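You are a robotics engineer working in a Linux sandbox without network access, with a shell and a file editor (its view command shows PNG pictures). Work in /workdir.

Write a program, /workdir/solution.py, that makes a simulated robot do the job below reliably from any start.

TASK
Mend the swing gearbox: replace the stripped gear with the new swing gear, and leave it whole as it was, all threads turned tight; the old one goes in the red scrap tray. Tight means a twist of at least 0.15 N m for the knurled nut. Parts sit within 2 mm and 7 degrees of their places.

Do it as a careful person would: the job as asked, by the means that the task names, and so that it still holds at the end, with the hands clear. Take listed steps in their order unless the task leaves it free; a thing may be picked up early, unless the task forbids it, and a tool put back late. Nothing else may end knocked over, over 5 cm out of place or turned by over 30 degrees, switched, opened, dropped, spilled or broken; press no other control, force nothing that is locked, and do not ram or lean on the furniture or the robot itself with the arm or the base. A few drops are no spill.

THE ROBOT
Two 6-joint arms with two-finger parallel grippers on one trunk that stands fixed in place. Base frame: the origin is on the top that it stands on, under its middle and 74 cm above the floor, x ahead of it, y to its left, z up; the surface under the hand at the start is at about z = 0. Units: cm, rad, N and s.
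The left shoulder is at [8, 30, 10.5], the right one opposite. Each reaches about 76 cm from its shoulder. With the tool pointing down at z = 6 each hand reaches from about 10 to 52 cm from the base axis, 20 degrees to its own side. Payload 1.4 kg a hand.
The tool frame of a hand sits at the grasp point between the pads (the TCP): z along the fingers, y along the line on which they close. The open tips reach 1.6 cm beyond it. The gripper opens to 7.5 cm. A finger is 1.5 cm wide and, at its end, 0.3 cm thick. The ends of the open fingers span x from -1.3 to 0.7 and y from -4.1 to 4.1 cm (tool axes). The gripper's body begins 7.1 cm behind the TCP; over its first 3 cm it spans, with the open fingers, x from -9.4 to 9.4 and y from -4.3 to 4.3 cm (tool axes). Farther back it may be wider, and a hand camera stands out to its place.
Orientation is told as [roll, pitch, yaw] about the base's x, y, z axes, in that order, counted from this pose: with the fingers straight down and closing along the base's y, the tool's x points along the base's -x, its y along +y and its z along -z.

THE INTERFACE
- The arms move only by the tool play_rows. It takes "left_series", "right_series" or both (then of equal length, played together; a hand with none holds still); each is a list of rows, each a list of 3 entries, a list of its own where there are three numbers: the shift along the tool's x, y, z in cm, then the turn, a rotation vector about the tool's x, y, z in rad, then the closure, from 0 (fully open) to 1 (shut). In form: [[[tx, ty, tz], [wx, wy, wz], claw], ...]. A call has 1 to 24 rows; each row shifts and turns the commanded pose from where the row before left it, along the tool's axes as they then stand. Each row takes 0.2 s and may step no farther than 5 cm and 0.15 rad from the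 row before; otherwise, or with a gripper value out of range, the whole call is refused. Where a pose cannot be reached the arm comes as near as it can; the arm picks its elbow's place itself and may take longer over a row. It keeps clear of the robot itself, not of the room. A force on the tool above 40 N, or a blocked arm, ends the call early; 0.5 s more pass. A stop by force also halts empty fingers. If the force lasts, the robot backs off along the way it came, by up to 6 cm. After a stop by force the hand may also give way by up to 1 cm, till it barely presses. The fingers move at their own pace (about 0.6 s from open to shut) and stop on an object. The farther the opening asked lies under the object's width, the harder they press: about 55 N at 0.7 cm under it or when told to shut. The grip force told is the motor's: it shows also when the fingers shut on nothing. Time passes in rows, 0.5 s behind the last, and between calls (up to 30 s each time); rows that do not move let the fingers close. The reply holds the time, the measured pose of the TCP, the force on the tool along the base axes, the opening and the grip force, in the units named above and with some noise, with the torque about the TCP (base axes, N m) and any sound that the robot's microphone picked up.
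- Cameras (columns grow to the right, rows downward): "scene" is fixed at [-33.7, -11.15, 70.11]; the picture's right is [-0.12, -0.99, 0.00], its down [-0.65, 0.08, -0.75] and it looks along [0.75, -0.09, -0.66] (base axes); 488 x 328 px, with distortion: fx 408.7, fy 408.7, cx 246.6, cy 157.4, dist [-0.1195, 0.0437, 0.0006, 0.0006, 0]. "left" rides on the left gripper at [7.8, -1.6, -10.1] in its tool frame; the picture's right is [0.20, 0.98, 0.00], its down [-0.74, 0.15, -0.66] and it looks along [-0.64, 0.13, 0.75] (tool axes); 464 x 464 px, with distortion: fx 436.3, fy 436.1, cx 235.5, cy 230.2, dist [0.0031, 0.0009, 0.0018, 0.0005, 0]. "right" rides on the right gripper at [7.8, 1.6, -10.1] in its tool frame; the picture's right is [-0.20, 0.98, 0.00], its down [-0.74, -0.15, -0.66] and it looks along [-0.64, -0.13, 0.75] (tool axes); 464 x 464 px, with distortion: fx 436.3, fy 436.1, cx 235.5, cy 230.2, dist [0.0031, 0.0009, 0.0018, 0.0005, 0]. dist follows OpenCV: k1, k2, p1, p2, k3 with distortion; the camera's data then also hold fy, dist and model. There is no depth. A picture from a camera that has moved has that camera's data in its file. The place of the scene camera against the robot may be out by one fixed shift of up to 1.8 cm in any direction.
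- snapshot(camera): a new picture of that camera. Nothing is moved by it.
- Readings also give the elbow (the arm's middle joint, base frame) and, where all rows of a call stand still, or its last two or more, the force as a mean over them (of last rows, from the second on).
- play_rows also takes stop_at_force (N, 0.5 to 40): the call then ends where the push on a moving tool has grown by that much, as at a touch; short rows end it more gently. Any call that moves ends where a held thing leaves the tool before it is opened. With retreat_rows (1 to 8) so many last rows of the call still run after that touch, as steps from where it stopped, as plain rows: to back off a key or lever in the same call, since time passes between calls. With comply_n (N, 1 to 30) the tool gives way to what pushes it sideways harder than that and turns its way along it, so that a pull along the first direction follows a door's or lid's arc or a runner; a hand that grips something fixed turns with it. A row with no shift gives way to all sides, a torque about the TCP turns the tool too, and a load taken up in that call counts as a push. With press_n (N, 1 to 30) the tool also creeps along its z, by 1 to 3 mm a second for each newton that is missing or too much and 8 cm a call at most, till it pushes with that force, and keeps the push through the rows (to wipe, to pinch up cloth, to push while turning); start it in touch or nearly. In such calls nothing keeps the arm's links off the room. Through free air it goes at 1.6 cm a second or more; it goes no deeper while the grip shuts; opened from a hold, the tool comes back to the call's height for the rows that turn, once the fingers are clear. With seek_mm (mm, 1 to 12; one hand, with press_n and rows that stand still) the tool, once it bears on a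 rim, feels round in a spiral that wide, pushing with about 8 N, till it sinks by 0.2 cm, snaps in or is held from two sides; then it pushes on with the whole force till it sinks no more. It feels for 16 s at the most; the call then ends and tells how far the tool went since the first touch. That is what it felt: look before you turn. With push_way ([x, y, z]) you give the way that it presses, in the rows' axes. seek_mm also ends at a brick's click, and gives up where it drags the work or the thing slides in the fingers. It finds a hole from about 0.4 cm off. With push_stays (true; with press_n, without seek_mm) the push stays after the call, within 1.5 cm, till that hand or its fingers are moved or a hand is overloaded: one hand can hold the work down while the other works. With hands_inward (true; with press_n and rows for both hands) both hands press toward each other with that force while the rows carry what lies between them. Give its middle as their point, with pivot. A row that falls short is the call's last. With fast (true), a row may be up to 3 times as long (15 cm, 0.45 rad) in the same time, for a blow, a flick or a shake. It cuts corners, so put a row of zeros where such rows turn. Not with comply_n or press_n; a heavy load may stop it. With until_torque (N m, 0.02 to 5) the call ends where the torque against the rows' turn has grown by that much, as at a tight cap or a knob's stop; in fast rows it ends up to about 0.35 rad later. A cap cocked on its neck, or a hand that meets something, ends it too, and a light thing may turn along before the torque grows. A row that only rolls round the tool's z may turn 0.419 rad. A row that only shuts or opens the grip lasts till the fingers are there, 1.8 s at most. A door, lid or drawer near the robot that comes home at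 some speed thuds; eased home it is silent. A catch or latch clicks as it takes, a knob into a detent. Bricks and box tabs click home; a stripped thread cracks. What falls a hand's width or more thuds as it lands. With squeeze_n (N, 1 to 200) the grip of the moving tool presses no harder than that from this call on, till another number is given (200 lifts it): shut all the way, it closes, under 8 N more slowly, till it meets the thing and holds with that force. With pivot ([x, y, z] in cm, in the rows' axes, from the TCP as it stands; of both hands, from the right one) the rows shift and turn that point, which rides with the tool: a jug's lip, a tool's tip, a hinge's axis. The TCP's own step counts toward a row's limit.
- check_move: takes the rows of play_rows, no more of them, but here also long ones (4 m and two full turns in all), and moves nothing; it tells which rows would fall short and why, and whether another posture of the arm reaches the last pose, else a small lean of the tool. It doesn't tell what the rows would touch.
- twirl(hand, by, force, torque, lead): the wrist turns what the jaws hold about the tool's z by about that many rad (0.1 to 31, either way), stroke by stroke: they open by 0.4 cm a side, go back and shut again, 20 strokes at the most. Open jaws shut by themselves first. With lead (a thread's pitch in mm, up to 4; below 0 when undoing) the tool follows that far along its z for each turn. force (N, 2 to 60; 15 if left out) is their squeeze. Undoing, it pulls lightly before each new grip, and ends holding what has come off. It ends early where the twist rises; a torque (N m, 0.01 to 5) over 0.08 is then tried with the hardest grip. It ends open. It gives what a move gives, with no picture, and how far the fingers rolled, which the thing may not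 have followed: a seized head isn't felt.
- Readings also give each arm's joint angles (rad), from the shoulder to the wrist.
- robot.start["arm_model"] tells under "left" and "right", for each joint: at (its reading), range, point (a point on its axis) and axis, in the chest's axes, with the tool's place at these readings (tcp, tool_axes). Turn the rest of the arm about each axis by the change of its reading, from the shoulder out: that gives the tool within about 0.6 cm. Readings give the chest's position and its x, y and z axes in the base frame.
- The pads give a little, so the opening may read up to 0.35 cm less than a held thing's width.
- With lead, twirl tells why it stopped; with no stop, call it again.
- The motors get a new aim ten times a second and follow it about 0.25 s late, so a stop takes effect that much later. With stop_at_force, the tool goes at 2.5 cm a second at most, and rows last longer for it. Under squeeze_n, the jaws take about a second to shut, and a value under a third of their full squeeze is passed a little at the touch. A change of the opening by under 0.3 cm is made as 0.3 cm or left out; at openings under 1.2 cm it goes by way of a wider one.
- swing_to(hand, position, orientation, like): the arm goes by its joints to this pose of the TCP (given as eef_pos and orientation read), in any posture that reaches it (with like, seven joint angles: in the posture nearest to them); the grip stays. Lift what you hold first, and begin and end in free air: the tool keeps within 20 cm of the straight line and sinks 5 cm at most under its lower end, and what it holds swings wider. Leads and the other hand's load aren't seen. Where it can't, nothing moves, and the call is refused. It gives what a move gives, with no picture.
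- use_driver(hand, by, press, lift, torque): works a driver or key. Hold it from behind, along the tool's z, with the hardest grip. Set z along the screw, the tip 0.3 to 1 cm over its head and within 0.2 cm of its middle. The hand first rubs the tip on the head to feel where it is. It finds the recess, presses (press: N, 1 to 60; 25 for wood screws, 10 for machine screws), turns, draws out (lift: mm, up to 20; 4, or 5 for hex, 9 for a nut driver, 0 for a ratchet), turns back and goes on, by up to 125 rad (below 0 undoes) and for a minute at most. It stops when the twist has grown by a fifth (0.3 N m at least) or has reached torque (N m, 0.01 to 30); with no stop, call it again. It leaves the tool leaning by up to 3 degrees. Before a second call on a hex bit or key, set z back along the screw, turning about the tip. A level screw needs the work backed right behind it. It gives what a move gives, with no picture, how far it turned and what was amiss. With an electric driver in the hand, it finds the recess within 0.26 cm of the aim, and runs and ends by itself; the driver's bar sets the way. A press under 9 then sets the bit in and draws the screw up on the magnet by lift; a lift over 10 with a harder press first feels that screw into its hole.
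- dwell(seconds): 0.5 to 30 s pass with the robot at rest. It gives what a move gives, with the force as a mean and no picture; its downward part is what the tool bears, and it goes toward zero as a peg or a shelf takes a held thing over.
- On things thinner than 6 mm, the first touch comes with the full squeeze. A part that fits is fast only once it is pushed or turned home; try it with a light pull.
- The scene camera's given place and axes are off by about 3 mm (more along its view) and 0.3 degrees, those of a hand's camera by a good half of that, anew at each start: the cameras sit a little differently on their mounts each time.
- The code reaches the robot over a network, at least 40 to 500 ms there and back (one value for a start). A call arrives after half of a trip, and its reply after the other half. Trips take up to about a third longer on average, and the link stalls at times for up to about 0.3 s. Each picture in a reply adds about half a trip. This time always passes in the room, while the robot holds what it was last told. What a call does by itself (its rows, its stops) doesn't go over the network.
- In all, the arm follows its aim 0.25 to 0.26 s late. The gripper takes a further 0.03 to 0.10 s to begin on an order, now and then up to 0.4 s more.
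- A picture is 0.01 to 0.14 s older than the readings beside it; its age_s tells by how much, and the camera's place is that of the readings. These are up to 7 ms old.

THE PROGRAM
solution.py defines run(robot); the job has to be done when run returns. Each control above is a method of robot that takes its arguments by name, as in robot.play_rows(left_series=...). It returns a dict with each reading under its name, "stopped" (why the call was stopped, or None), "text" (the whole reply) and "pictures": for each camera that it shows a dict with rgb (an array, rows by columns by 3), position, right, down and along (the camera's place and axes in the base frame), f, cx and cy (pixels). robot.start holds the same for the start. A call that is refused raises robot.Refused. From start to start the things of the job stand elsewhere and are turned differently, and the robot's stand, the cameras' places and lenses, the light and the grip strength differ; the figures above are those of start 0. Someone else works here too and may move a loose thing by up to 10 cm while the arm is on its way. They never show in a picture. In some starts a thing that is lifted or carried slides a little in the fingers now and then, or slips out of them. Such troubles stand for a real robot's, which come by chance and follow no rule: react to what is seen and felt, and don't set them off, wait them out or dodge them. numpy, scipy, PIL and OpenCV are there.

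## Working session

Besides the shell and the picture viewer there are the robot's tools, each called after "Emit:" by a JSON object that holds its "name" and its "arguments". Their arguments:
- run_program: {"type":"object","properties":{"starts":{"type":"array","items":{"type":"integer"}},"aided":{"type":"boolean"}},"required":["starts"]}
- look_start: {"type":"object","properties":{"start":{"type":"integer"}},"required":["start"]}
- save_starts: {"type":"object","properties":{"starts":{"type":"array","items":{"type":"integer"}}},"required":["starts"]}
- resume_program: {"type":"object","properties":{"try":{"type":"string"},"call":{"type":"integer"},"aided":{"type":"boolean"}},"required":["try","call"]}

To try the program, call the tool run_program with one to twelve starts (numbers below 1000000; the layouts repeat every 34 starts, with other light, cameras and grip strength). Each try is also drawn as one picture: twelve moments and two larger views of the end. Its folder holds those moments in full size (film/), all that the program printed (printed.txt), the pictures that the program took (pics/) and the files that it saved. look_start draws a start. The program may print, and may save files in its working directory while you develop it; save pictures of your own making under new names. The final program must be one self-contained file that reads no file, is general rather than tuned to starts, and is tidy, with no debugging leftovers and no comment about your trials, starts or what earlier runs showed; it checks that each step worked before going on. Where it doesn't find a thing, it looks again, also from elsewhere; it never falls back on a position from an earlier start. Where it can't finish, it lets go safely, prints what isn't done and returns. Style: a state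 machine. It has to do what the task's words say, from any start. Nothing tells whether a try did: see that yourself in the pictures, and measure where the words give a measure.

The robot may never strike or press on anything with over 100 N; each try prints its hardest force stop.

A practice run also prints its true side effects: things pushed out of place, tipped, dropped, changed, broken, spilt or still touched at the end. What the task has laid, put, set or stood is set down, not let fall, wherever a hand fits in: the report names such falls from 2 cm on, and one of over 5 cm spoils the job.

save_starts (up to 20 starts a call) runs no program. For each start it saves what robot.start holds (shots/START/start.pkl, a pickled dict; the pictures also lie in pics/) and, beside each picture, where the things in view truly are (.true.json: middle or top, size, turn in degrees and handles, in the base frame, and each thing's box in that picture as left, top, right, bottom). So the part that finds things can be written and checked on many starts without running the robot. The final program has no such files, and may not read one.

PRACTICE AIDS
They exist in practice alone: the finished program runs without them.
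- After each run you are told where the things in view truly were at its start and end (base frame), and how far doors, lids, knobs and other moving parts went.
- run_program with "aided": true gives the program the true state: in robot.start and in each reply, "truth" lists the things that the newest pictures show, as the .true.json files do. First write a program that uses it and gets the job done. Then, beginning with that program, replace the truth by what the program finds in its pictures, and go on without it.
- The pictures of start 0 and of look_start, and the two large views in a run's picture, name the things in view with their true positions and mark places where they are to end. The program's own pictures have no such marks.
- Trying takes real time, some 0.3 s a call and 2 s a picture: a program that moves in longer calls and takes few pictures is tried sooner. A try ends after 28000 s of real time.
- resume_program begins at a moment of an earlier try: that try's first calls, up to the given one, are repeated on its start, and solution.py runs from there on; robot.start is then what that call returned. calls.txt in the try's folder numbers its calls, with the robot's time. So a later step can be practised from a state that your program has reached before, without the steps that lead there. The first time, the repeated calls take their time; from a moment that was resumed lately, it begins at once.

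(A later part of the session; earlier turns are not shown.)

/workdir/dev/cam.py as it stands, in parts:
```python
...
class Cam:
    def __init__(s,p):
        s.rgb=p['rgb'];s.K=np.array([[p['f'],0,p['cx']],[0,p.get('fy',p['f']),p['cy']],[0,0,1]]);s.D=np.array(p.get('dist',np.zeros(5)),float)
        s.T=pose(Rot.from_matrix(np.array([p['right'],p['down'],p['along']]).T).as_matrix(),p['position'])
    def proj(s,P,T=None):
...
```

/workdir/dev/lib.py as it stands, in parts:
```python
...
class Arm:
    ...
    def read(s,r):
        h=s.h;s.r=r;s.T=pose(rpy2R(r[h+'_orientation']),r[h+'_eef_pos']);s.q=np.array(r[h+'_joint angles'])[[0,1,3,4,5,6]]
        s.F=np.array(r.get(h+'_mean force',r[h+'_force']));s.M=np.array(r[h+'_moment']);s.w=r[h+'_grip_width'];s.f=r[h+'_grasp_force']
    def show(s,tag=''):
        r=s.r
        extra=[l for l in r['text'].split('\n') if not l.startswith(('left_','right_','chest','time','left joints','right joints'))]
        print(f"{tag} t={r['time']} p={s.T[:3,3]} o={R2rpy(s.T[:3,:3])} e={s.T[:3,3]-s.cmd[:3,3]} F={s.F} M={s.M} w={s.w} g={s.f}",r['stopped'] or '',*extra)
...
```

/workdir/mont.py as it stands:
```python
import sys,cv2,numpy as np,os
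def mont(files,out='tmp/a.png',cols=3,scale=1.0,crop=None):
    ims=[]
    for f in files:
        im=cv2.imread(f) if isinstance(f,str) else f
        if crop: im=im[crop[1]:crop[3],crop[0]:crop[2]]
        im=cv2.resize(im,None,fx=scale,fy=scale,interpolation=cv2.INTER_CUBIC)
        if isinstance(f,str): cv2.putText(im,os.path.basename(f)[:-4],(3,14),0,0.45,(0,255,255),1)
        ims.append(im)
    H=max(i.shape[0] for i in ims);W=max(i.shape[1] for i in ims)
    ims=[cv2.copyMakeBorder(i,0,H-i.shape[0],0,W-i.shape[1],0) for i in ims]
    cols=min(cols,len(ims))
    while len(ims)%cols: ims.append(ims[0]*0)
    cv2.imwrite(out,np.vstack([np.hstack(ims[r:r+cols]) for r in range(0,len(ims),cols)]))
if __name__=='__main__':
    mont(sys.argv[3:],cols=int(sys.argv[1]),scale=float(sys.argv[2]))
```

View /workdir/tmp/a.png

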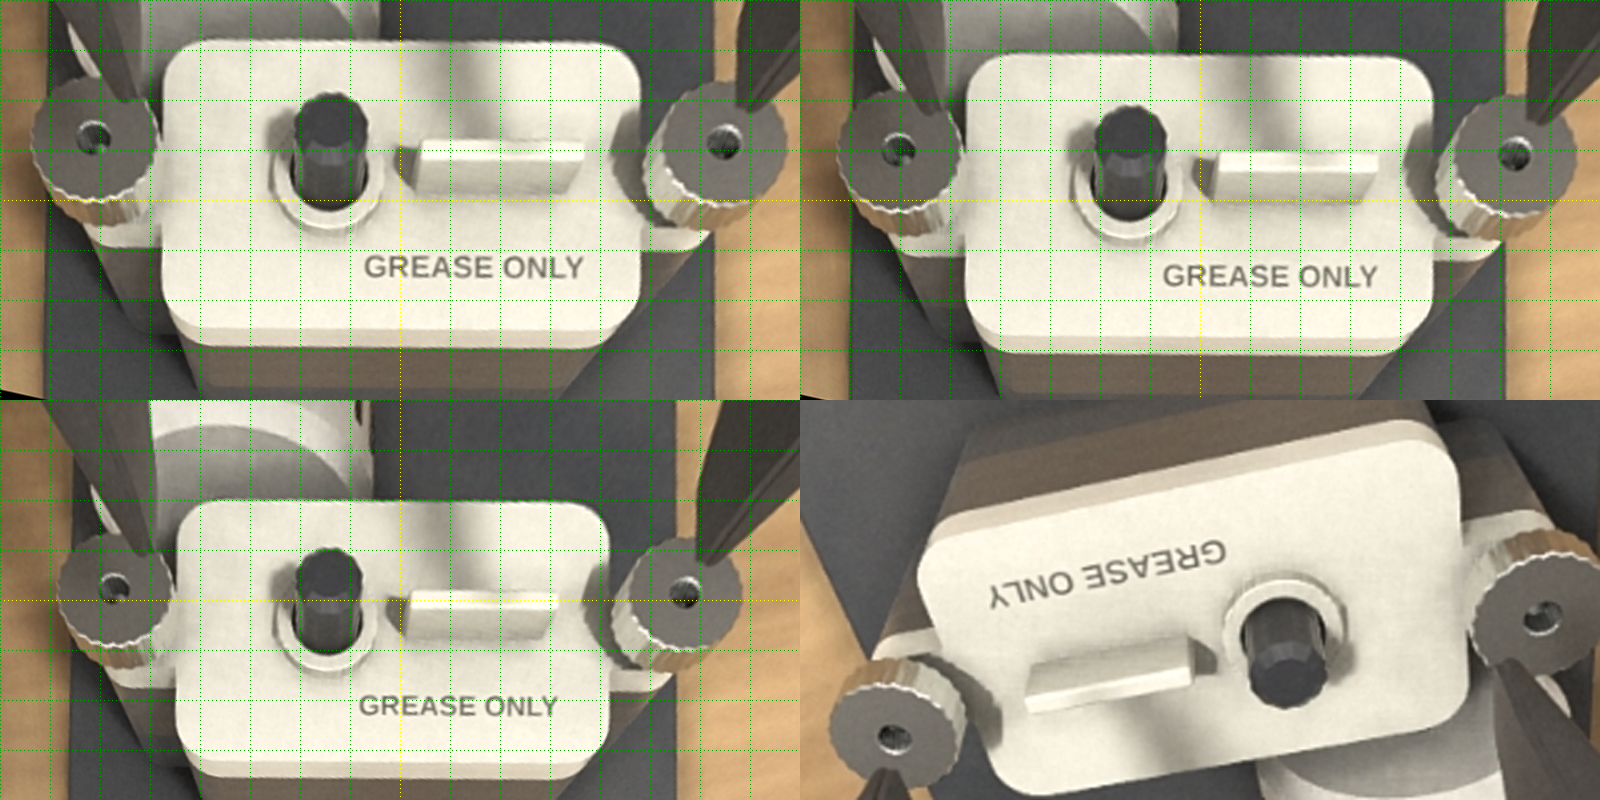

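```bash
cd /workdir
cat > dev/geo.py <<'E'
import cv2
import numpy as np
from scipy.spatial import ConvexHull
from scipy.spatial.transform import Rotation

# ---------------------------------------------------------------- geometry

DOWN = np.diag([-1.0, 1.0, -1.0])   # the tool's axes with the fingers straight down
UP = np.array([0.0, 0.0, 1.0])


def rot(vector):
    return Rotation.from_rotvec(np.array(vector, float)).as_matrix()


def rotvec(matrix):
    return Rotation.from_matrix(matrix).as_rotvec()


def frame(place=(0, 0, 0), axes=np.eye(3)):
    pose = np.eye(4)
    pose[:3, :3], pose[:3, 3] = axes, place
    return pose


def shift(x=0.0, y=0.0, z=0.0):
    return frame((x, y, z))


def spin(angle):
    return frame(axes=rot((0, 0, angle)))


def nudge(step):
    """The pose change made of a shift step[:3] and a turn step[3:]."""
    return frame(step[:3], rot(step[3:]))


def inv(pose):
    return frame(-pose[:3, :3].T @ pose[:3, 3], pose[:3, :3].T)


def gap(a, b):
    """Shift and turn from pose a to pose b, in a's axes."""
    change = inv(a) @ b
    return np.r_[change[:3, 3], rotvec(change[:3, :3])]


def apply(pose, points):
    return np.asarray(points, float) @ pose[:3, :3].T + pose[:3, 3]


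def norm(vector):
    return float(np.linalg.norm(vector))


def wrap(angle):
    return (angle + np.pi) % (2 * np.pi) - np.pi


def heading(pose):
    return float(np.arctan2(pose[1, 0], pose[0, 0]))


def tilt(pose):
    return float(np.arccos(np.clip(abs(pose[2, 2]), 0, 1)))

E
cat > dev/vis.py <<'E'
from geo import *

# ---------------------------------------------------------------- shapes and pictures


def outline(x, y, z, half_x, half_y, radius, count):
    """Points and tangents, anticlockwise round a level rectangle with round corners."""
    angles = np.concatenate([np.linspace(k, k + 1, 13) for k in range(4)]) * np.pi / 2
    signs = np.repeat([[1, 1], [-1, 1], [-1, -1], [1, -1]], 13, axis=0)
    path = signs * [half_x - radius, half_y - radius] + radius * np.c_[np.cos(angles), np.sin(angles)]
    path = np.vstack([path, path[:1]]) + [x, y]
    run = np.r_[0, np.cumsum(np.linalg.norm(np.diff(path, axis=0), axis=1))]

    def at(where):
        return np.c_[[np.interp(where % run[-1], run, path[:, k]) for k in (0, 1)]].T

    where = (np.arange(count) + 0.5) / count * run[-1]
    way = at(where + 0.05) - at(where - 0.05)
    way /= np.linalg.norm(way, axis=1)[:, None]
    return np.c_[at(where), np.full(count, z)], np.c_[way, np.zeros(count)]


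def hull(points):
    """The planes that bound a convex body."""
    return np.unique(ConvexHull(points).equations.round(5), axis=0)


def hidden(points, eye, bodies, slack):
    """Which points lie behind or inside one of the convex bodies, these shrunk by slack."""
    result = np.zeros(len(points), bool)
    for planes in bodies:
        near = points @ planes[:, :3].T + planes[:, 3] + slack
        far = planes[:, :3] @ eye + planes[:, 3] + slack
        cross = near / np.where(abs(near - far) < 1e-9, 1e-9, near - far)
        enter = np.where(near > 0, np.where(far > 0, 2, cross), 0).max(axis=1)
        leave = np.where((near <= 0) & (far > 0), cross, 1).min(axis=1)
        result |= enter < leave
    return result


class Shape:
    """A thing as its edges and the convex bodies that can hide them.

    An edge's shade is 1 where the thing is lighter than what lies beside it, -1 where it is
    darker and 0 where that depends on the light.
    """

    def __init__(self, *shapes):
        self.edges = [edge for shape in shapes for edge in shape.edges]
        self.flanks = [flank for shape in shapes for flank in shape.flanks]
        self.bodies = [body for shape in shapes for body in shape.bodies]

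    def rim(self, x, y, z, half_x, half_y, radius, count, shade=0, where=None, pose=np.eye(4)):
        points, ways = outline(x, y, z, half_x, half_y, radius, count)
        keep = where(points) if where else slice(None)
        self.edges.append((apply(pose, points[keep]), ways[keep] @ pose[:3, :3].T, shade))
        return self

    def ring(self, x, y, z, radius, count, shade=0, where=None, pose=np.eye(4)):
        return self.rim(x, y, z, radius, radius, radius, count, shade, where, pose)

    def line(self, start, end, count, shade=0):
        way = np.subtract(end, start)
        points = start + np.outer((np.arange(count) + 0.5) / count, way)
        self.edges.append((points, np.tile(way / norm(way), (count, 1)), shade))
        return self

    def flank(self, x, y, low, high, radius, count, shade=0, pose=np.eye(4)):
        """The two lines where the sight grazes a cylinder."""
        self.flanks.append((pose @ shift(x, y), low, high, radius, count, shade))
        return self

    def block(self, x, y, low, high, half_x, half_y, radius, pose=np.eye(4)):
        angles = np.concatenate([np.linspace(k, k + 1, 5) for k in range(4)]) * np.pi / 2
        signs = np.repeat([[1, 1], [-1, 1], [-1, -1], [1, -1]], 5, axis=0)
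        plan = signs * [half_x - radius, half_y - radius] + radius * np.c_[np.cos(angles), np.sin(angles)]
        corners = [(x + u, y + v, z) for u, v in plan for z in (low, high)]
        self.bodies.append(hull(apply(pose, corners)))
        return self

    def drum(self, x, y, low, high, radius, pose=np.eye(4)):
        return self.block(x, y, low, high, radius, radius, radius, pose)

    def placed(self, pose, edges=True):
        moved = Shape()
        moved.bodies = [planes @ inv(pose) for planes in self.bodies]
        if edges:
            moved.edges = [(apply(pose, p), w @ pose[:3, :3].T, shade) for p, w, shade in self.edges]
            moved.flanks = [(pose @ flank[0],) + flank[1:] for flank in self.flanks]
        return moved

    def seen_from(self, eye):
        """Points, tangents and shades of all edges, hidden or not."""
        edges = list(self.edges)
        for pose, low, high, radius, count, shade in self.flanks:
            x, y, _ = apply(inv(pose), eye)
            spread = np.arccos(min(1.0, radius / max(np.hypot(x, y), 1e-6)))
            heights = low + (high - low) * (np.arange(count) + 0.5) / count
            for side in (1, -1):
                angle = np.arctan2(y, x) + side * spread
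                points = [(radius * np.cos(angle), radius * np.sin(angle), z) for z in heights]
                edges.append((apply(pose, points), np.tile(side * pose[:3, 2], (count, 1)), shade))
        return (np.vstack([e[0] for e in edges]), np.vstack([e[1] for e in edges]),
                np.concatenate([np.full(len(e[0]), e[2]) for e in edges]))


class Picture:
    """One picture with its lens. Points and poses are given in the camera's frame."""

    def __init__(self, data):
        self.rgb = cv2.GaussianBlur(np.asarray(data["rgb"], np.float32)[..., :3], (0, 0), 0.6)
        self.focal = np.array([data["f"], data.get("fy", data["f"])])
        self.centre = np.array([data["cx"], data["cy"]])
        self.lens = np.array(data.get("dist", np.zeros(5)), float)
        axes = np.array([data["right"], data["down"], data["along"]], float).T
        self.told = frame(data["position"], Rotation.from_matrix(axes).as_matrix())
        self.size = np.array(self.rgb.shape[1::-1])
        self.screens = []   # bodies that stand in the view, such as the fingers

    def pixels(self, points):
        depth = np.maximum(points[..., 2], 0.1)
        x, y = np.clip(points[..., 0] / depth, -1.2, 1.2), np.clip(points[..., 1] / depth, -1.2, 1.2)
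        k1, k2, p1, p2, k3 = self.lens
        rr = x * x + y * y
        grow = 1 + rr * (k1 + rr * (k2 + rr * k3))
        u = x * grow + 2 * p1 * x * y + p2 * (rr + 2 * x * x)
        v = y * grow + p1 * (rr + 2 * y * y) + 2 * p2 * x * y
        return np.stack([u, v], axis=-1) * self.focal + self.centre

    def within(self, pixels, border=0):
        return ((pixels >= border) & (pixels <= self.size - 1 - border)).all(axis=-1)

    def sample(self, pixels, image=None):
        """The image's values at an n by m array of pixel places."""
        grid = pixels.astype(np.float32)
        return cv2.remap(self.rgb if image is None else image, grid[..., 0], grid[..., 1],
                         cv2.INTER_LINEAR, borderMode=cv2.BORDER_REPLICATE)

    def normals(self, points, ways):
        """Pixels of edge points, the edges' normals toward the thing, and how squarely they show."""
        pixels = self.pixels(points)
        along = self.pixels(points + 0.01 * ways) - pixels
        length = np.linalg.norm(along, axis=1) + 1e-9
        inward = np.c_[along[:, 1], -along[:, 0]] / length[:, None]
        return pixels, inward, length * points[:, 2] / (0.01 * self.focal[0])

    def in_view(self, shape, pose, screens=()):
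        """The shape's edge points that show at this pose: points, tangents, shades, and a mask."""
        eye = inv(pose)[:3, 3]
        points, ways, shades = shape.seen_from(eye)
        seen = apply(pose, points)
        pixels, _, square = self.normals(seen, ways @ pose[:3, :3].T)
        keep = self.within(pixels, 4) & (square > 0.25) & (seen[:, 2] > 2)
        keep &= ~hidden(points, eye, shape.bodies, 0.03)
        keep &= ~hidden(seen, np.zeros(3), self.screens + list(screens), -0.08)
        return points[keep], ways[keep], shades[keep], keep

    def contrast(self, pixels, inward, shades, reach):
        """The edge strength across each edge point, at half pixels from -reach to reach."""
        steps = np.arange(-reach - 1, reach + 1.1, 0.5)
        across = pixels[:, None] + steps[None, :, None] * inward[:, None]
        along = np.c_[-inward[:, 1], inward[:, 0]][:, None]
        profile = sum(self.sample(across + k * along) for k in (-1.2, 0, 1.2)) / 3
        change = profile[:, 4:] - profile[:, :-4]
        strength = np.sqrt((change ** 2).mean(axis=2))
        return strength * (change.sum(axis=2) * shades[:, None] >= 0), steps[2:-2]

    def offsets(self, pixels, inward, shades, reach):
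        """How far the nearest clear edge lies inward of each point, and how clear it is (0 to 1)."""
        strength, steps = self.contrast(pixels, inward, shades, reach)
        before, here, after = strength[:, :-2], strength[:, 1:-1], strength[:, 2:]
        merit = ((here >= before) & (here > after)) * here / (here + 14)
        best = (merit * np.exp(-0.7 * (steps[1:-1] / reach) ** 2)).argmax(axis=1)
        pick = np.arange(len(best)), best
        bend = np.minimum(before[pick] - 2 * here[pick] + after[pick], -1e-6)
        fine = np.clip(0.5 * (before[pick] - after[pick]) / bend, -0.5, 0.5)
        return steps[1:-1][best] + 0.5 * fine, np.clip((merit[pick] - 0.15) / 0.45, 0, 1)

    def fit(self, shape, pose, expected, doubt, reaches=(9, 6, 4, 3, 2, 2), screens=()):
        """Moves the pose till the shape's edges lie on the picture's.

        doubt says how far it may stray from the expected pose: cm along, then rad about, that
        pose's own axes. Returns the pose and the share of its edges that were found (0 to 1).
        """
        pull = 1 / np.asarray(doubt, float)
        share = 0.0
        for reach in reaches:
            points, ways, shades, _ = self.in_view(shape, pose, screens)
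            if len(points) < 12:
                return pose, 0.0
            pixels, inward, _ = self.normals(apply(pose, points), ways @ pose[:3, :3].T)
            offset, clear = self.offsets(pixels, inward, shades, reach)
            slopes = np.stack([((self.pixels(apply(pose @ nudge(1e-4 * axis), points)) - pixels)
                                * inward).sum(axis=1) / 1e-4 for axis in np.eye(6)], axis=1)
            stray, step = gap(expected, pose), np.zeros(6)
            for scale in np.geomspace(reach, max(0.5, reach / 6), 6):
                weight = 0.3 * clear / (1 + ((offset - slopes @ step) / scale) ** 2) ** 2
                step = np.linalg.solve(slopes.T @ (slopes * weight[:, None]) + np.diag(pull ** 2),
                                       slopes.T @ (weight * offset) - pull ** 2 * stray)
            pose = pose @ nudge(step)
            share = float(np.mean(clear * np.exp(-0.5 * (offset - slopes @ step) ** 2)))
        return pose, share

E
cat > dev/tool.py <<'E'
import pickle,glob,json,os
from vis import *
np.set_printoptions(precision=3,suppress=True,linewidth=170)
def snaps(run): return [r for r in pickle.load(open(glob.glob(f'/workdir/runs/{run:03d}_*/log.pkl')[0],'rb')) if 'T' in r]
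def finger_bodies(w):
    out=[]
    for s in(1,-1):
        for secs in ([(1.55,-0.7,0.5,0.2),(1.0,-1.1,0.75,0.4),(0,-1.85,0.8,0.55),(-2,-3.1,0.9,0.85)],[(-2,-3.1,0.9,0.85),(-4.5,-4.5,0.9,1.7),(-7.5,-5.5,0.9,2.9)]):
            out.append(hull([(x,s*(w/2+t),z) for z,a,b,th in secs for x in(a,b) for t in(0,th)]))
    out.append(hull([(x,y,z) for x in(-5,2.3) for y in(-6,6) for z in(-7,-9)]))
    return out
def load(r):
    p=Picture(r['pictures'][r['h']]);p.raw=r['pictures'][r['h']]['rgb'];p.mount=inv(r['T'])@p.told
    p.screens=[b@p.mount for b in finger_bodies(r['w'])];return p
def overlay(p,items,k=2,box=None):
    im=cv2.resize(p.raw[...,::-1].copy(),None,fx=k,fy=k,interpolation=cv2.INTER_CUBIC)
    for shape,T in items:
        P,W,S,_=p.in_view(shape,T)
        if not len(P): continue
        px,n,_=p.normals(apply(T,P),W@T[:3,:3].T);o,c=p.offsets(px,n,S,3)
        for u,oo,cc in zip(px,o,c):
            col=(0,255,0) if abs(oo)<0.8 and cc>0.3 else (0,0,255)
            cv2.circle(im,tuple(np.round(((u+0.5)*k-0.5)*8).astype(int)),8,col,-1,cv2.LINE_AA,3)
    return im if box is None else im[box[1]*k:box[3]*k,box[0]*k:box[2]*k]
def rect(p,T,z,x0=-8,x1=8,y0=-4,y1=4,k=50,gamma=1):
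    X,Y=np.meshgrid(np.arange(x0,x1,1/k),-np.arange(-y1,-y0,1/k))
    uv=p.pixels(apply(T,np.stack([X,Y,X*0+z],-1))).astype(np.float32)
    im=cv2.remap((255*(p.raw[...,::-1]/255.)**gamma).astype(np.uint8),uv[...,0],uv[...,1],cv2.INTER_CUBIC)
    for i in range(y1-y0): im[i*k,::4]=(0,255,255) if i==y1 else (0,160,0)
    for i in range(x1-x0): im[::4,i*k]=(0,255,255) if i==-x0 else (0,160,0)
    return im
def bundle(make,par,free,views,reaches=(5,3,2,2),sig=0.3,doubt=[1,1,1,.1,.1,.1]):
    """views: list of [picture,pose,(key)]; make(par,key)->Shape"""
    par=dict(par);p0=dict(par)
    for reach in reaches:
        keys={v[2] for v in views}
        base={k:make(par,k) for k in keys};pert={k:[make({**par,f:par[f]+1e-3},k) for f in free] for k in keys}
        H=np.eye(len(free))/sig**2;g=-np.array([par[f]-p0[f] for f in free])/sig**2;back=[]
        for v in views:
            p,T,key=v;T,sh=p.fit(base[key],T,T,doubt,(reach,reach));v[1]=T
            P,W,S,keep=p.in_view(base[key],T);px,n,_=p.normals(apply(T,P),W@T[:3,:3].T);o,c=p.offsets(px,n,S,reach)
            eye=inv(T)[:3,3]
            def d(Q): return ((p.pixels(Q)-px)*n).sum(1)
            A=np.stack([d(apply(T@nudge(1e-4*a),P))/1e-4 for a in np.eye(6)],1)
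            def pts(m):
                Q=m.seen_from(eye)[0];return Q[keep] if len(Q)==len(keep) else P
            B=np.stack([d(apply(T,pts(m)))/1e-3 for m in pert[key]],1)
            w=c/(1+(o/(reach/2.5))**2)**2
            AA=np.linalg.inv(A.T@(A*w[:,None])+np.diag(1/np.array(doubt)**2));AB=A.T@(B*w[:,None])
            H+=B.T@(B*w[:,None])-AB.T@AA@AB;g+=B.T@(w*o)-AB.T@AA@(A.T@(w*o));back.append((AA,AB,sh))
        dx=np.linalg.solve(H,g)
        for f,x in zip(free,dx): par[f]+=x
        for v,(AA,AB,_) in zip(views,back): v[1]=v[1]@nudge(-AA@AB@dx)
    sd=np.sqrt(np.diag(np.linalg.inv(H)))
    print(', '.join(f'{f}={par[f]:.3f}'+(f'(+-{s:.2f})' if s>0.02 else '') for f,s in zip(free,sd)));print('share',np.array([b[2] for b in back]))
    return par
E
cat > dev/t4.py <<'E'
import sys;sys.path.insert(0,'/workdir/dev');sys.path.insert(0,'/workdir')
from tool import *
from mont import mont
S=snaps(5);G=frame([29.08,-16.48,0],rot([0,0,np.radians(-57)]))
par=dict(pz=0.6,px=8.5,py0=-4.7,py1=10.3,cx=4.65,cy=2.8,cr=0.9,cz=6.0,cb=5.6,nx=5.6,nz=7.7,nr=1.12,kz=8.1,kr=0.62)
def make(p,key=None):
    s=Shape()
    s.rim(0,(p['py0']+p['py1'])/2,p['pz'],p['px'],(p['py1']-p['py0'])/2,0.1,160,-1).block(0,2.8,0,p['pz'],8.5,7.5,0.1)
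    s.rim(0,0,p['cz'],p['cx'],p['cy'],p['cr'],120,1).rim(0,0,p['cb'],p['cx'],p['cy'],p['cr'],120,1).block(0,0,0,p['cz'],p['cx'],p['cy'],p['cr'])
    for k in(1,-1):
        s.ring(k*p['nx'],0,p['nz'],p['nr'],30).drum(k*5.6,0,6.8,p['nz'],p['nr']).drum(k*5.6,0,0,6,0.8)
    s.ring(-1.4,0,p['kz'],p['kr'],16,-1,lambda q:q[:,0]>-99).drum(-1.4,0,6,p['kz'],p['kr']).flank(-1.4,0,6.5,8,p['kr'],6,-1)
    s.block(-3.2,6.8,0,7,3.2,2.8,0.3)
    return s
views=[]
for r in S:
    p=load(r);T0=inv(p.told)@G
    T,sh=p.fit(make(par),T0,T0,[1,1,1,.1,.1,.1],(20,14,9,6,4,3));views.append([p,T,0])
par=bundle(make,par,['pz','px','py0','py1','cx','cy','cr','cz','cb','nr','kz','kr'],views)
for (p,T,_),r in zip(views,S):
    tr=G@inv(T)@inv(p.mount);print(r['q'],tr[:3,3]-r['T'][:3,3],np.degrees(rotvec(tr[:3,:3]@r['T'][:3,:3].T)))
pickle.dump([v[1] for v in views],open('/workdir/tmp/p5.pkl','wb'))
mont([overlay(views[i][0],[(make(par),views[i][1])],2,(0,0,464,330)) for i in(0,4,7,11)],'/workdir/tmp/a.png',cols=2,scale=0.85)
E
python3 dev/t4.py
```

```text
pz=0.782(+-0.03), px=8.506, py0=-4.729, py1=10.361(+-0.03), cx=4.648, cy=2.852, cr=0.913, cz=6.126, cb=5.649, nr=1.129, kz=8.030, kr=0.639
share [0.616 0.617 0.602 0.472 0.442 0.63  0.636 0.759 0.637 0.66  0.761 0.629 0.631 0.528 0.533 0.581 0.661]
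[ 0.524  0.077  1.689  1.374  1.567 -0.051] [-0.047  0.29  -0.285] [ 0.697 -1.073 -0.489]
[ 0.525  0.     1.733  1.405  1.567 -0.054] [-0.035  0.307 -0.31 ] [ 0.625 -1.128 -0.537]
[ 0.527  0.028  1.81   1.299  1.567 -0.051] [-0.007  0.306 -0.268] [ 0.636 -1.048 -0.503]
[ 0.497 -0.494  2.215  1.023  1.536 -0.073] [0.058 0.344 1.034] [-2.115  3.546  0.033]
[ 0.483 -0.716  2.367  0.941  1.525 -0.08 ] [-0.065  0.199  1.398] [-2.433  4.316  0.267]
[ 0.536  0.195  1.67   1.421  1.573 -0.047] [ 0.016  0.284 -0.404] [ 0.861 -1.322 -0.614]
[0.524 0.033 1.742 1.372 1.566 0.719] [-0.08   0.159 -0.162] [ 1.011 -1.021 -0.43 ]
[ 0.508 -0.014  1.791  1.368  1.566  1.497] [-0.08   0.187 -0.028] [ 1.076 -1.083 -0.538]
[0.517 0.024 1.749 1.37  1.562 0.717] [-0.06   0.118 -0.165] [ 0.993 -1.074 -0.451]
[ 0.525  0.038  1.737  1.37   1.564 -0.777] [-0.135  0.386 -0.196] [ 0.47  -1.127 -0.55 ]
[ 0.543 -0.016  1.789  1.368  1.566 -1.614] [-0.201  0.309 -0.026] [ 0.483 -1.272 -0.375]
[ 0.565  0.035  1.738  1.372  1.566 -1.934] [-0.168  0.216  0.15 ] [ 0.479 -1.979 -0.58 ]
[ 0.63   0.033  1.738  1.368  1.567 -0.67 ] [-0.103  0.416 -0.245] [ 0.81  -0.892 -0.261]
[0.707 0.157 1.724 1.265 1.564 0.126] [ 0.13   0.31  -0.639] [-0.167 -0.684 -0.698]
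[0.709 0.126 1.686 1.337 1.564 0.127] [ 0.084  0.39  -0.649] [-0.075 -0.921 -0.81 ]
[ 0.531  0.117  1.696  1.335  1.566 -0.051] [-0.071  0.334 -0.281] [ 0.72  -1.033 -0.309]
[ 0.36   0.176  1.702  1.269  1.567 -0.223] [ 0.051  0.222 -0.556] [ 0.805 -1.898 -0.321]
```

View /workdir/tmp/a.png

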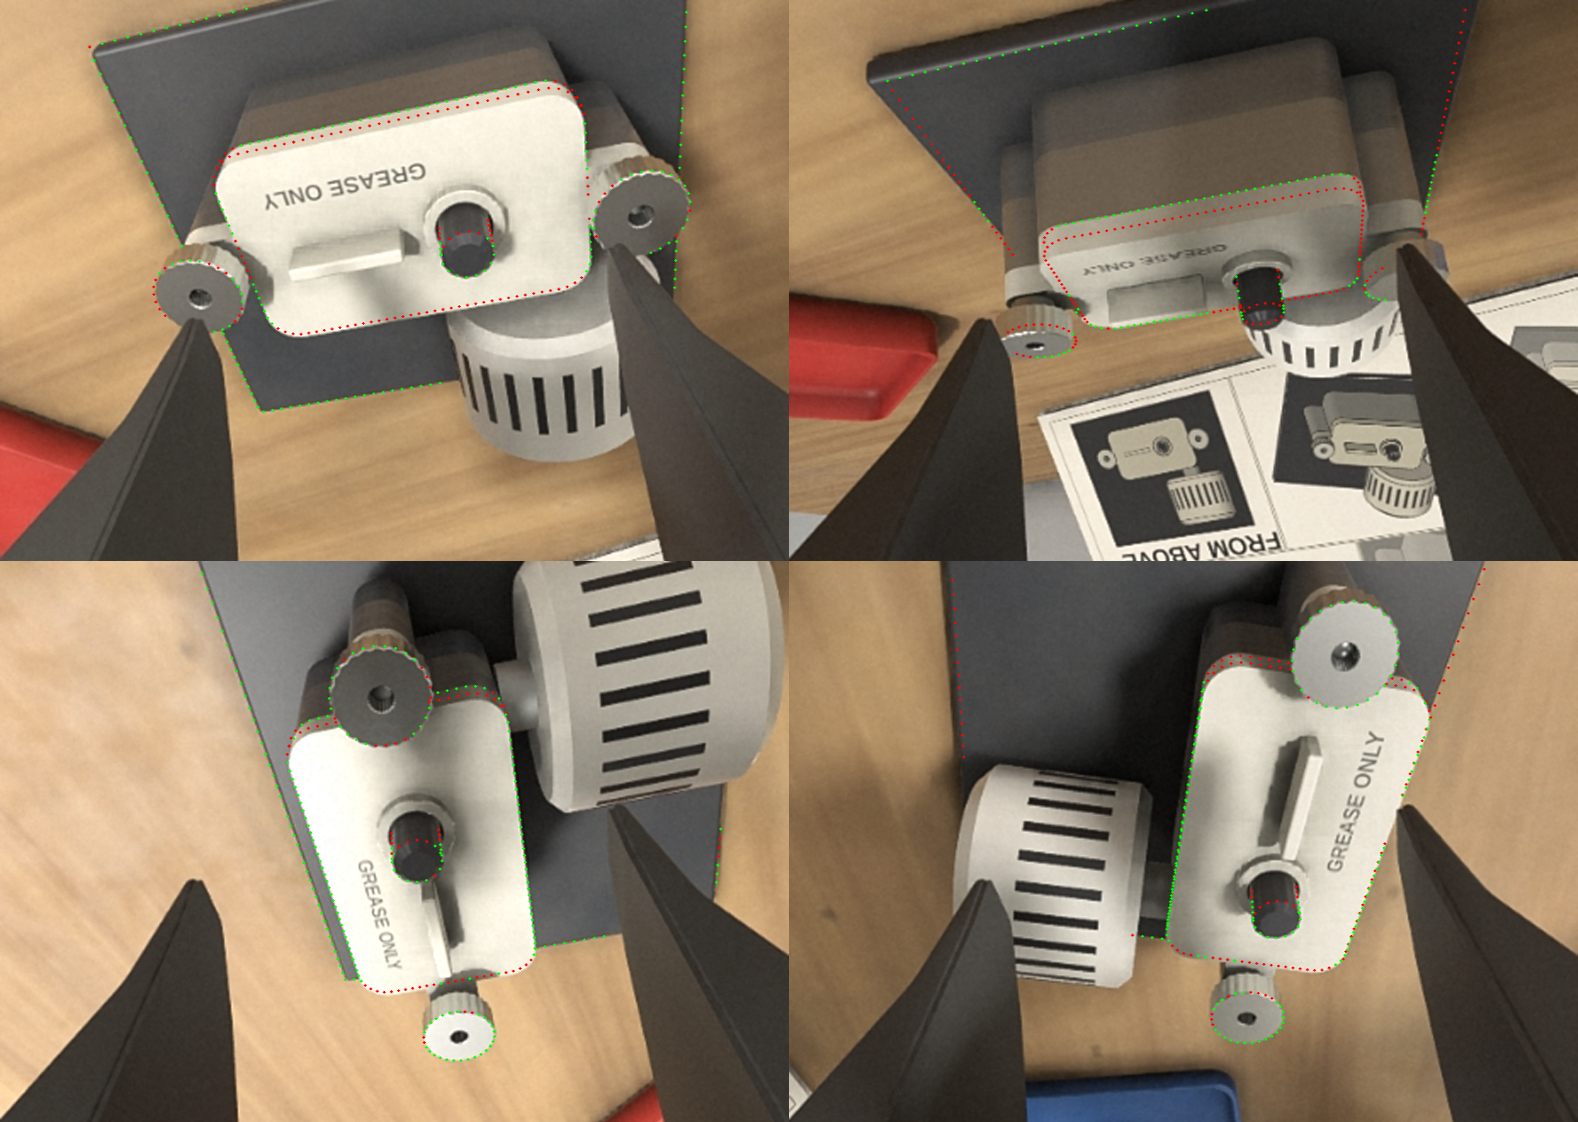

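```bash
cd /workdir; python3 - <<'E'
import re
s=open('dev/vis.py').read()
s=s.replace('''    darker and 0 where that depends on the light.
''','''    darker and 0 where that depends on the light. A rim's side is NEAR or FAR where only that half
    of it counts which is turned toward, or away from, the eye.
''')
s=s.replace('''count, shade=0, where=None, pose=np.eye(4)):
        points, ways = outline(x, y, z, half_x, half_y, radius, count)
        keep = where(points) if where else slice(None)
        self.edges.append((apply(pose, points[keep]), ways[keep] @ pose[:3, :3].T, shade))
        return self

    def ring(self, x, y, z, radius, count, shade=0, where=None, pose=np.eye(4)):
        return self.rim(x, y, z, radius, radius, radius, count, shade, where, pose)
''','''count, shade=0, side=0, where=None, pose=np.eye(4)):
        points, ways = outline(x, y, z, half_x, half_y, radius, count)
        keep = where(points) if where else slice(None)
        self.edges.append((apply(pose, points[keep]), ways[keep] @ pose[:3, :3].T, shade, side * pose[:3, 2]))
        return self

    def ring(self, x, y, z, radius, count, shade=0, side=0, where=None, pose=np.eye(4)):
        return self.rim(x, y, z, radius, radius, radius, count, shade, side, where, pose)
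''')
s=s.replace("(count, 1)), shade))\n        return self","(count, 1)), shade, np.zeros(3)))\n        return self")
s=s.replace('''[(apply(pose, p), w @ pose[:3, :3].T, shade) for p, w, shade in self.edges]''','''[(apply(pose, points), ways @ pose[:3, :3].T, shade, pose[:3, :3] @ side)
                           for points, ways, shade, side in self.edges]''')
s=s.replace('''"""Points, tangents and shades of all edges, hidden or not."""
        edges = list(self.edges)
''','''"""Points, tangents and shades of all edges, and which of them count from this eye."""
        edges = [(points, ways, shade, (np.cross(ways, side) * (eye - points)).sum(axis=1) >= 0)
                 for points, ways, shade, side in self.edges]
''')
s=s.replace("np.tile(side * pose[:3, 2], (count, 1)), shade))","np.tile(side * pose[:3, 2], (count, 1)), shade,\n                              np.ones(count, bool)))")
s=s.replace("np.concatenate([np.full(len(e[0]), e[2]) for e in edges]))","np.concatenate([np.full(len(e[0]), e[2]) for e in edges]), np.concatenate([e[3] for e in edges]))")
s=s.replace("points, ways, shades = shape.seen_from(eye)","points, ways, shades, keep = shape.seen_from(eye)").replace("keep = self.within(pixels, 4)","keep &= self.within(pixels, 4)")
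s=s.replace("# ---------------------------------------------------------------- shapes and pictures\n","# ---------------------------------------------------------------- shapes and pictures\n\nNEAR, FAR = 1, -1\n")
open('dev/vis.py','w').write(s)
E
cat > dev/t4.py <<'E'
import sys;sys.path.insert(0,'/workdir/dev');sys.path.insert(0,'/workdir')
from tool import *
from mont import mont
S=snaps(5);G=frame([29.08,-16.48,0],rot([0,0,np.radians(-57)]))
par=dict(pz=0.6,pb=0.05,px=8.5,py0=-4.7,py1=10.3,cx=4.6,cy=2.8,cr=0.9,cz=6.2,cb=5.8,nx=5.6,nz=7.7,nr=1.12,kz=8.05,kr=0.62)
def make(p,key=None):
    s=Shape()
    s.rim(0,2.8,p['pz'],8.5,7.5,0.1,160,-1,FAR).rim(0,2.8,p['pb'],8.5,7.5,0.1,160,-1,NEAR).block(0,2.8,0,p['pz'],8.5,7.5,0.1)
    s.rim(0,0,p['cz'],p['cx'],p['cy'],p['cr'],120,1,FAR).rim(0,0,p['cb'],p['cx'],p['cy'],p['cr'],120,1,NEAR).block(0,0,0,p['cz'],p['cx'],p['cy'],p['cr'])
    for k in(1,-1):
        s.ring(k*p['nx'],0,p['nz'],p['nr'],30).drum(k*5.6,0,6.8,p['nz'],p['nr']).drum(k*5.6,0,0,6,0.8)
    s.ring(-1.4,0,p['kz'],p['kr'],16,-1,FAR).drum(-1.4,0,6,p['kz'],p['kr']).flank(-1.4,0,6.5,8,p['kr'],6,-1)
    s.block(-3.2,6.8,0,7,3.2,2.8,0.3)
    return s
views=[];E=np.eye(4)
for r in S:
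    p=load(r);T0=inv(p.told)@G;best=[]
    rng=np.random.default_rng(0)
    for k in range(12):
        T1=T0@nudge(rng.normal(size=6)*[.25,.25,.25,.01,.01,.01]*(k>0))
        best.append(p.fit(make(par),T1,T0,[.4,.4,.4,.015,.015,.015],(14,9,6,4,3)))
    T,sh=max(best,key=lambda b:b[1]);views.append([p,T,0])
par=bundle(make,par,['pz','pb','cx','cy','cr','cz','cb','nr','kz','kr'],views,(4,3,3,2,2))
for (p,T,_),r in zip(views,S):
    tr=G@inv(T)@inv(p.mount);print(r['q'],tr[:3,3]-r['T'][:3,3],np.degrees(rotvec(tr[:3,:3]@r['T'][:3,:3].T)))
pickle.dump([v[1] for v in views],open('/workdir/tmp/p5.pkl','wb'))
ims=[overlay(views[i][0],[(make(par),views[i][1])],2,(0,0,400,300)) for i in(0,4)]
for i in (0,7,11,10):
    p,T,_=views[i];k=50
    A,Y=np.meshgrid(np.arange(-4,4,1/k)/3.2,-np.arange(-11,-3,1/k))
    uv=p.pixels(apply(T,np.stack([-3.4+3.2*np.sin(A),Y,4.4+3.2*np.cos(A)],-1))).astype(np.float32)
    im=cv2.remap(p.raw[...,::-1].copy(),uv[...,0],uv[...,1],cv2.INTER_CUBIC)
    for j in range(8): im[j*k,::4]=(0,160,0);im[::4,j*k]=(0,255,255) if j==4 else (0,160,0)
    ims.append(im)
cv2.imwrite('/workdir/tmp/a.png',np.vstack([np.hstack(ims[:2]),np.hstack(ims[2:])]))
E
python3 dev/t4.py
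```

```text
pz=0.836, pb=0.358(+-0.02), cx=4.600, cy=2.808, cr=0.921, cz=6.330, cb=5.480, nr=1.123, kz=8.028, kr=0.639
share [0.865 0.85  0.89  0.799 0.733 0.896 0.843 0.871 0.841 0.895 0.882 0.721 0.877 0.657 0.693 0.862 0.879]
[ 0.524  0.077  1.689  1.374  1.567 -0.051] [-0.069  0.267 -0.234] [ 0.682 -0.992 -0.555]
[ 0.525  0.     1.733  1.405  1.567 -0.054] [-0.085  0.26  -0.197] [ 0.621 -0.919 -0.603]
[ 0.527  0.028  1.81   1.299  1.567 -0.051] [-0.067  0.258 -0.182] [ 0.622 -0.923 -0.584]
[ 0.497 -0.494  2.215  1.023  1.536 -0.073] [-0.045  0.274  0.067] [ 0.648 -0.881  0.115]
[ 0.483 -0.716  2.367  0.941  1.525 -0.08 ] [-0.021  0.277  0.104] [ 0.677 -1.134  0.185]
[ 0.536  0.195  1.67   1.421  1.573 -0.047] [ 0.008  0.269 -0.338] [ 0.763 -1.141 -0.62 ]
[0.524 0.033 1.742 1.372 1.566 0.719] [-0.066  0.165 -0.16 ] [ 0.959 -0.95  -0.418]
[ 0.508 -0.014  1.791  1.368  1.566  1.497] [-0.107  0.163 -0.112] [ 0.938 -1.305 -0.505]
[0.517 0.024 1.749 1.37  1.562 0.717] [-0.048  0.129 -0.16 ] [ 0.904 -0.995 -0.425]
[ 0.525  0.038  1.737  1.37   1.564 -0.777] [-0.129  0.372 -0.143] [ 0.402 -0.942 -0.487]
[ 0.543 -0.016  1.789  1.368  1.566 -1.614] [-0.189  0.342 -0.09 ] [ 0.559 -1.141 -0.381]
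[ 0.565  0.035  1.738  1.372  1.566 -1.934] [-0.124  0.239 -0.222] [ 0.77  -0.387 -0.736]
[ 0.63   0.033  1.738  1.368  1.567 -0.67 ] [-0.143  0.46  -0.19 ] [ 0.529 -0.855 -0.285]
[0.707 0.157 1.724 1.265 1.564 0.126] [-0.032  0.348 -0.366] [-0.081 -1.518 -1.345]
[0.709 0.126 1.686 1.337 1.564 0.127] [-0.111  0.458 -0.403] [-0.558 -1.596 -1.114]
[ 0.531  0.117  1.696  1.335  1.566 -0.051] [-0.085  0.309 -0.241] [ 0.723 -0.973 -0.359]
[ 0.36   0.176  1.702  1.269  1.567 -0.223] [-0.071  0.216 -0.168] [ 0.436 -1.179 -0.371]
```

View /workdir/tmp/a.png

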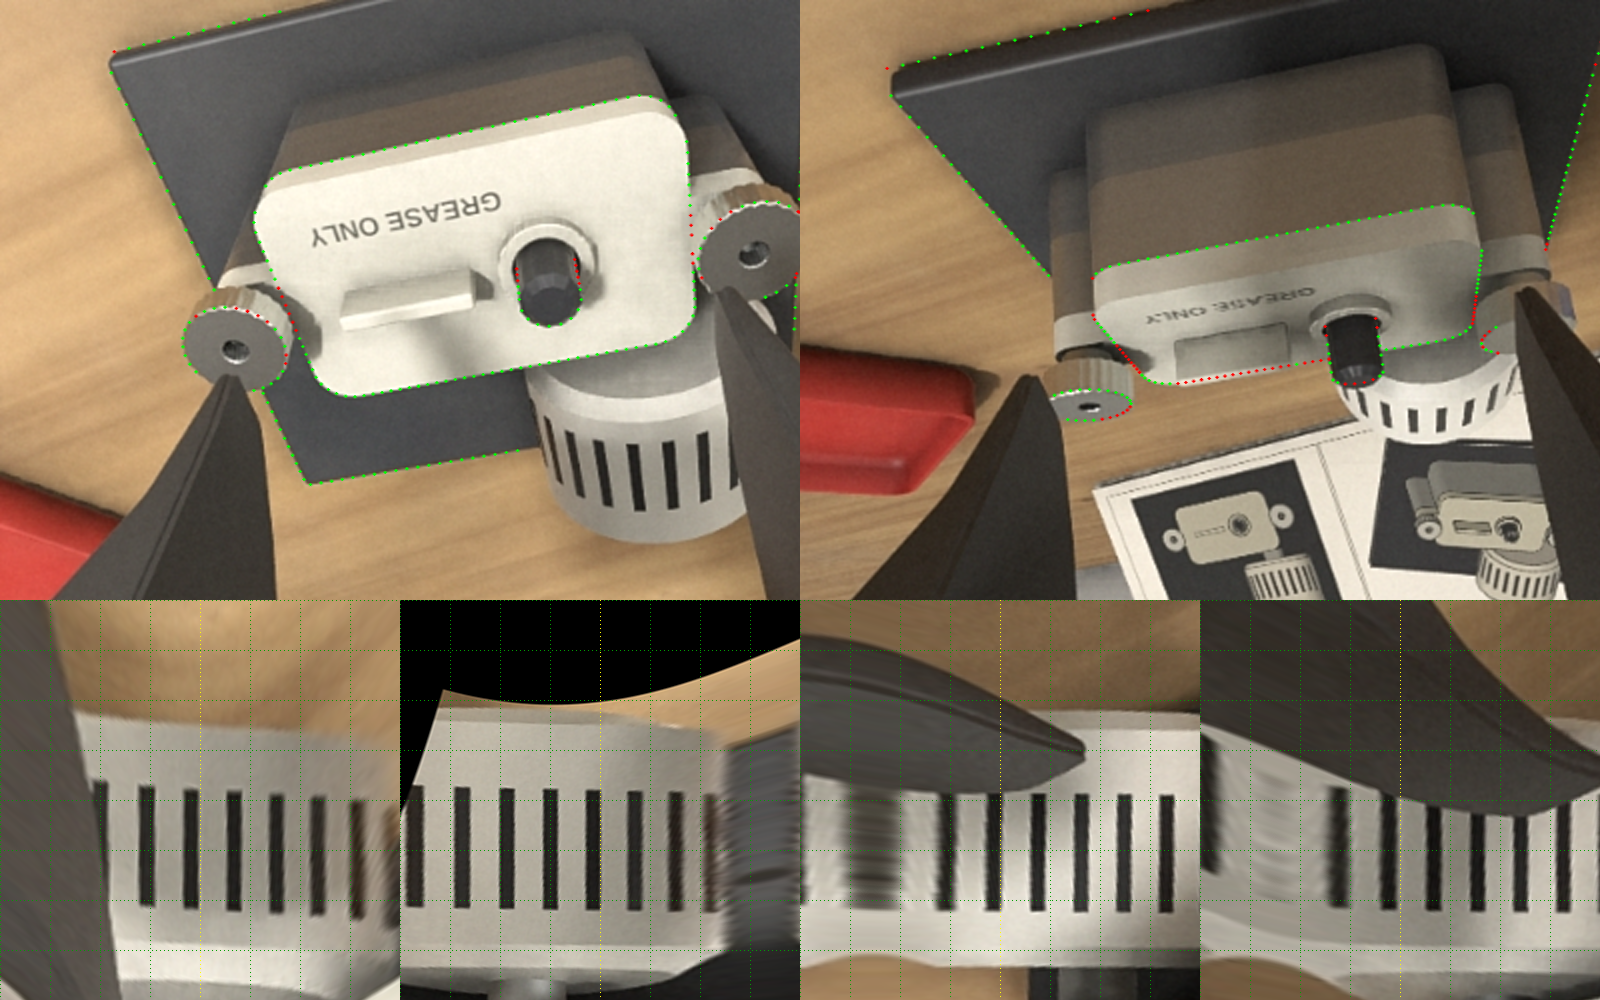

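```bash
cd /workdir; cat > dev/t5.py <<'E'
import sys;sys.path.insert(0,'/workdir/dev');sys.path.insert(0,'/workdir')
from tool import *
from mont import mont
S=snaps(5);G=frame([29.08,-16.48,0],rot([0,0,np.radians(-57)]))
par=dict(pz=0.8,pb=0.3,cx=4.6,cy=2.8,cr=0.9,cz=6.3,cb=5.42,nx=5.6,nz=7.7,nr=1.12,kz=8.03,kr=0.64,mx=-3.5,mz=4.3,mr=3.3,ph=0.0,s0=4.8,s1=7.2,sw=0.15,pit=0.2618,m0=4.0,m1=8.45,er=0.8,eb=5.42)
def make(p,key=None):
    s=Shape()
    s.rim(0,2.8,p['pz'],8.5,7.5,0.1,160,-1,FAR).rim(0,2.8,p['pb'],8.5,7.5,0.1,160,-1,NEAR).block(0,2.8,0,p['pz'],8.5,7.5,0.1)
    ok=lambda q:abs(q[:,1])>0.9
    s.rim(0,0,p['cz'],p['cx'],p['cy'],p['cr'],120,1,FAR).rim(0,0,p['cb'],p['cx'],p['cy'],p['cr'],120,1,NEAR).block(0,0,0,p['cz'],p['cx'],p['cy'],p['cr']).block(1.65,0,6,7.5,1.5,0.2,0.01)
    for k in(1,-1):
        s.ring(k*p['nx'],0,p['nz'],p['nr'],30).drum(k*5.6,0,6.8,p['nz'],p['nr']).block(k*5.,0,0,6.3,1.4,0.8,0.8)
    s.ring(-1.4,0,p['kz'],p['kr'],16,-1,FAR).drum(-1.4,0,6,p['kz'],p['kr']).flank(-1.4,0,6.8,8,p['kr'],6,-1)
    M=shift(p['mx'],0,p['mz'])@frame(axes=rot([-np.pi/2,0,0]))
    s.drum(0,0,3.7,8.7,p['mr']-0.02,M)
    for k in range(-5,6):
        A=shift(p['mx'],0,p['mz'])@frame(axes=rot([0,p['ph']+k*p['pit'],0]))@shift(z=p['mr'])
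        c=apply(A,[(p['sw'],p['s0'],0),(p['sw'],p['s1'],0),(-p['sw'],p['s1'],0),(-p['sw'],p['s0'],0)])
        for i in range(4): s.line(c[i],c[(i+1)%4],(4,1)[i%2],-1)
    s.ring(0,0,p['m1'],p['mr'],50,0,FAR,pose=M)
    return s
views=[[load(r),T,0] for r,T in zip(S,pickle.load(open('/workdir/tmp/p5.pkl','rb')))]
par=bundle(make,par,['mx','mz','mr','ph','s0','s1','sw','m1'],views,(5,4,3),doubt=[.02,.02,.02,.001,.001,.001])
par=bundle(make,par,['pz','pb','cx','cy','cr','cz','cb','nr','kz','kr','mx','mz','mr','ph','s0','s1','sw','pit','m1'],views,(4,3,3,2,2))
for (p,T,_),r in zip(views,S):
    tr=G@inv(T)@inv(p.mount);print(r['q'],tr[:3,3]-r['T'][:3,3],np.degrees(rotvec(tr[:3,:3]@r['T'][:3,:3].T)))
ims=[overlay(views[i][0],[(make(par),views[i][1])],2,(64,0,464,300)) for i in(0,7)]
cv2.imwrite('/workdir/tmp/a.png',np.hstack(ims))
# mean finger pictures
ims=[]
for h in('left','right'):
    a=np.array([pickle.load(open(f'/workdir/shots/{i}/start.pkl','rb'))['pictures'][h]['rgb'] for i in range(34)],float)
    ims.append((255*(a.mean(0)/255)**0.7).astype(np.uint8)[...,::-1])
mont(ims,'/workdir/tmp/b.png',cols=2,scale=1.5)
E
python3 dev/t5.py
```

```text
mx=-3.571, mz=4.304, mr=3.288, ph=-0.006, s0=4.789, s1=7.184, sw=0.148, m1=8.358(+-0.07)
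share [0.881 0.88  0.903 0.806 0.779 0.901 0.828 0.871 0.823 0.905 0.89  0.744 0.898 0.719 0.701 0.875 0.893]
pz=0.869, pb=0.395(+-0.02), cx=4.609, cy=2.812, cr=0.917, cz=6.329, cb=5.449, nr=1.131, kz=8.024, kr=0.639, mx=-3.605, mz=4.310, mr=3.320, ph=0.002, s0=4.803, s1=7.210, sw=0.148, pit=0.260, m1=8.079(+-0.09)
share [0.891 0.889 0.92  0.805 0.777 0.919 0.877 0.884 0.875 0.908 0.902 0.807 0.909 0.858 0.835 0.883 0.89 ]
[ 0.524  0.077  1.689  1.374  1.567 -0.051] [-0.106  0.25  -0.202] [ 0.722 -1.088 -0.513]
[ 0.525  0.     1.733  1.405  1.567 -0.054] [-0.128  0.228 -0.181] [ 0.724 -1.082 -0.519]
[ 0.527  0.028  1.81   1.299  1.567 -0.051] [-0.104  0.236 -0.167] [ 0.708 -1.079 -0.51 ]
[ 0.497 -0.494  2.215  1.023  1.536 -0.073] [-0.128  0.249  0.068] [ 0.716 -1.073 -0.057]
[ 0.483 -0.716  2.367  0.941  1.525 -0.08 ] [-0.166  0.222  0.199] [ 0.628 -0.879 -0.112]
[ 0.536  0.195  1.67   1.421  1.573 -0.047] [-0.028  0.25  -0.32 ] [ 0.878 -1.314 -0.612]
[0.524 0.033 1.742 1.372 1.566 0.719] [-0.099  0.178 -0.156] [ 0.927 -1.105 -0.472]
[ 0.508 -0.014  1.791  1.368  1.566  1.497] [-0.132  0.206 -0.094] [ 0.796 -1.35  -0.435]
[0.517 0.024 1.749 1.37  1.562 0.717] [-0.08   0.137 -0.151] [ 0.905 -1.139 -0.479]
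[ 0.525  0.038  1.737  1.37   1.564 -0.777] [-0.143  0.309 -0.127] [ 0.665 -1.011 -0.45 ]
[ 0.543 -0.016  1.789  1.368  1.566 -1.614] [-0.182  0.314 -0.06 ] [ 0.594 -1.157 -0.4  ]
[ 0.565  0.035  1.738  1.372  1.566 -1.934] [-0.14   0.235 -0.008] [ 0.57  -1.192 -0.56 ]
[ 0.63   0.033  1.738  1.368  1.567 -0.67 ] [-0.17   0.421 -0.162] [ 0.679 -0.943 -0.265]
[0.707 0.157 1.724 1.265 1.564 0.126] [-0.099  0.265 -0.211] [ 0.82  -0.833 -0.532]
[0.709 0.126 1.686 1.337 1.564 0.127] [-0.141  0.306 -0.224] [ 0.863 -0.844 -0.465]
[ 0.531  0.117  1.696  1.335  1.566 -0.051] [-0.12   0.295 -0.205] [ 0.759 -1.054 -0.325]
[ 0.36   0.176  1.702  1.269  1.567 -0.223] [-0.086  0.182 -0.148] [ 0.587 -1.234 -0.348]
```

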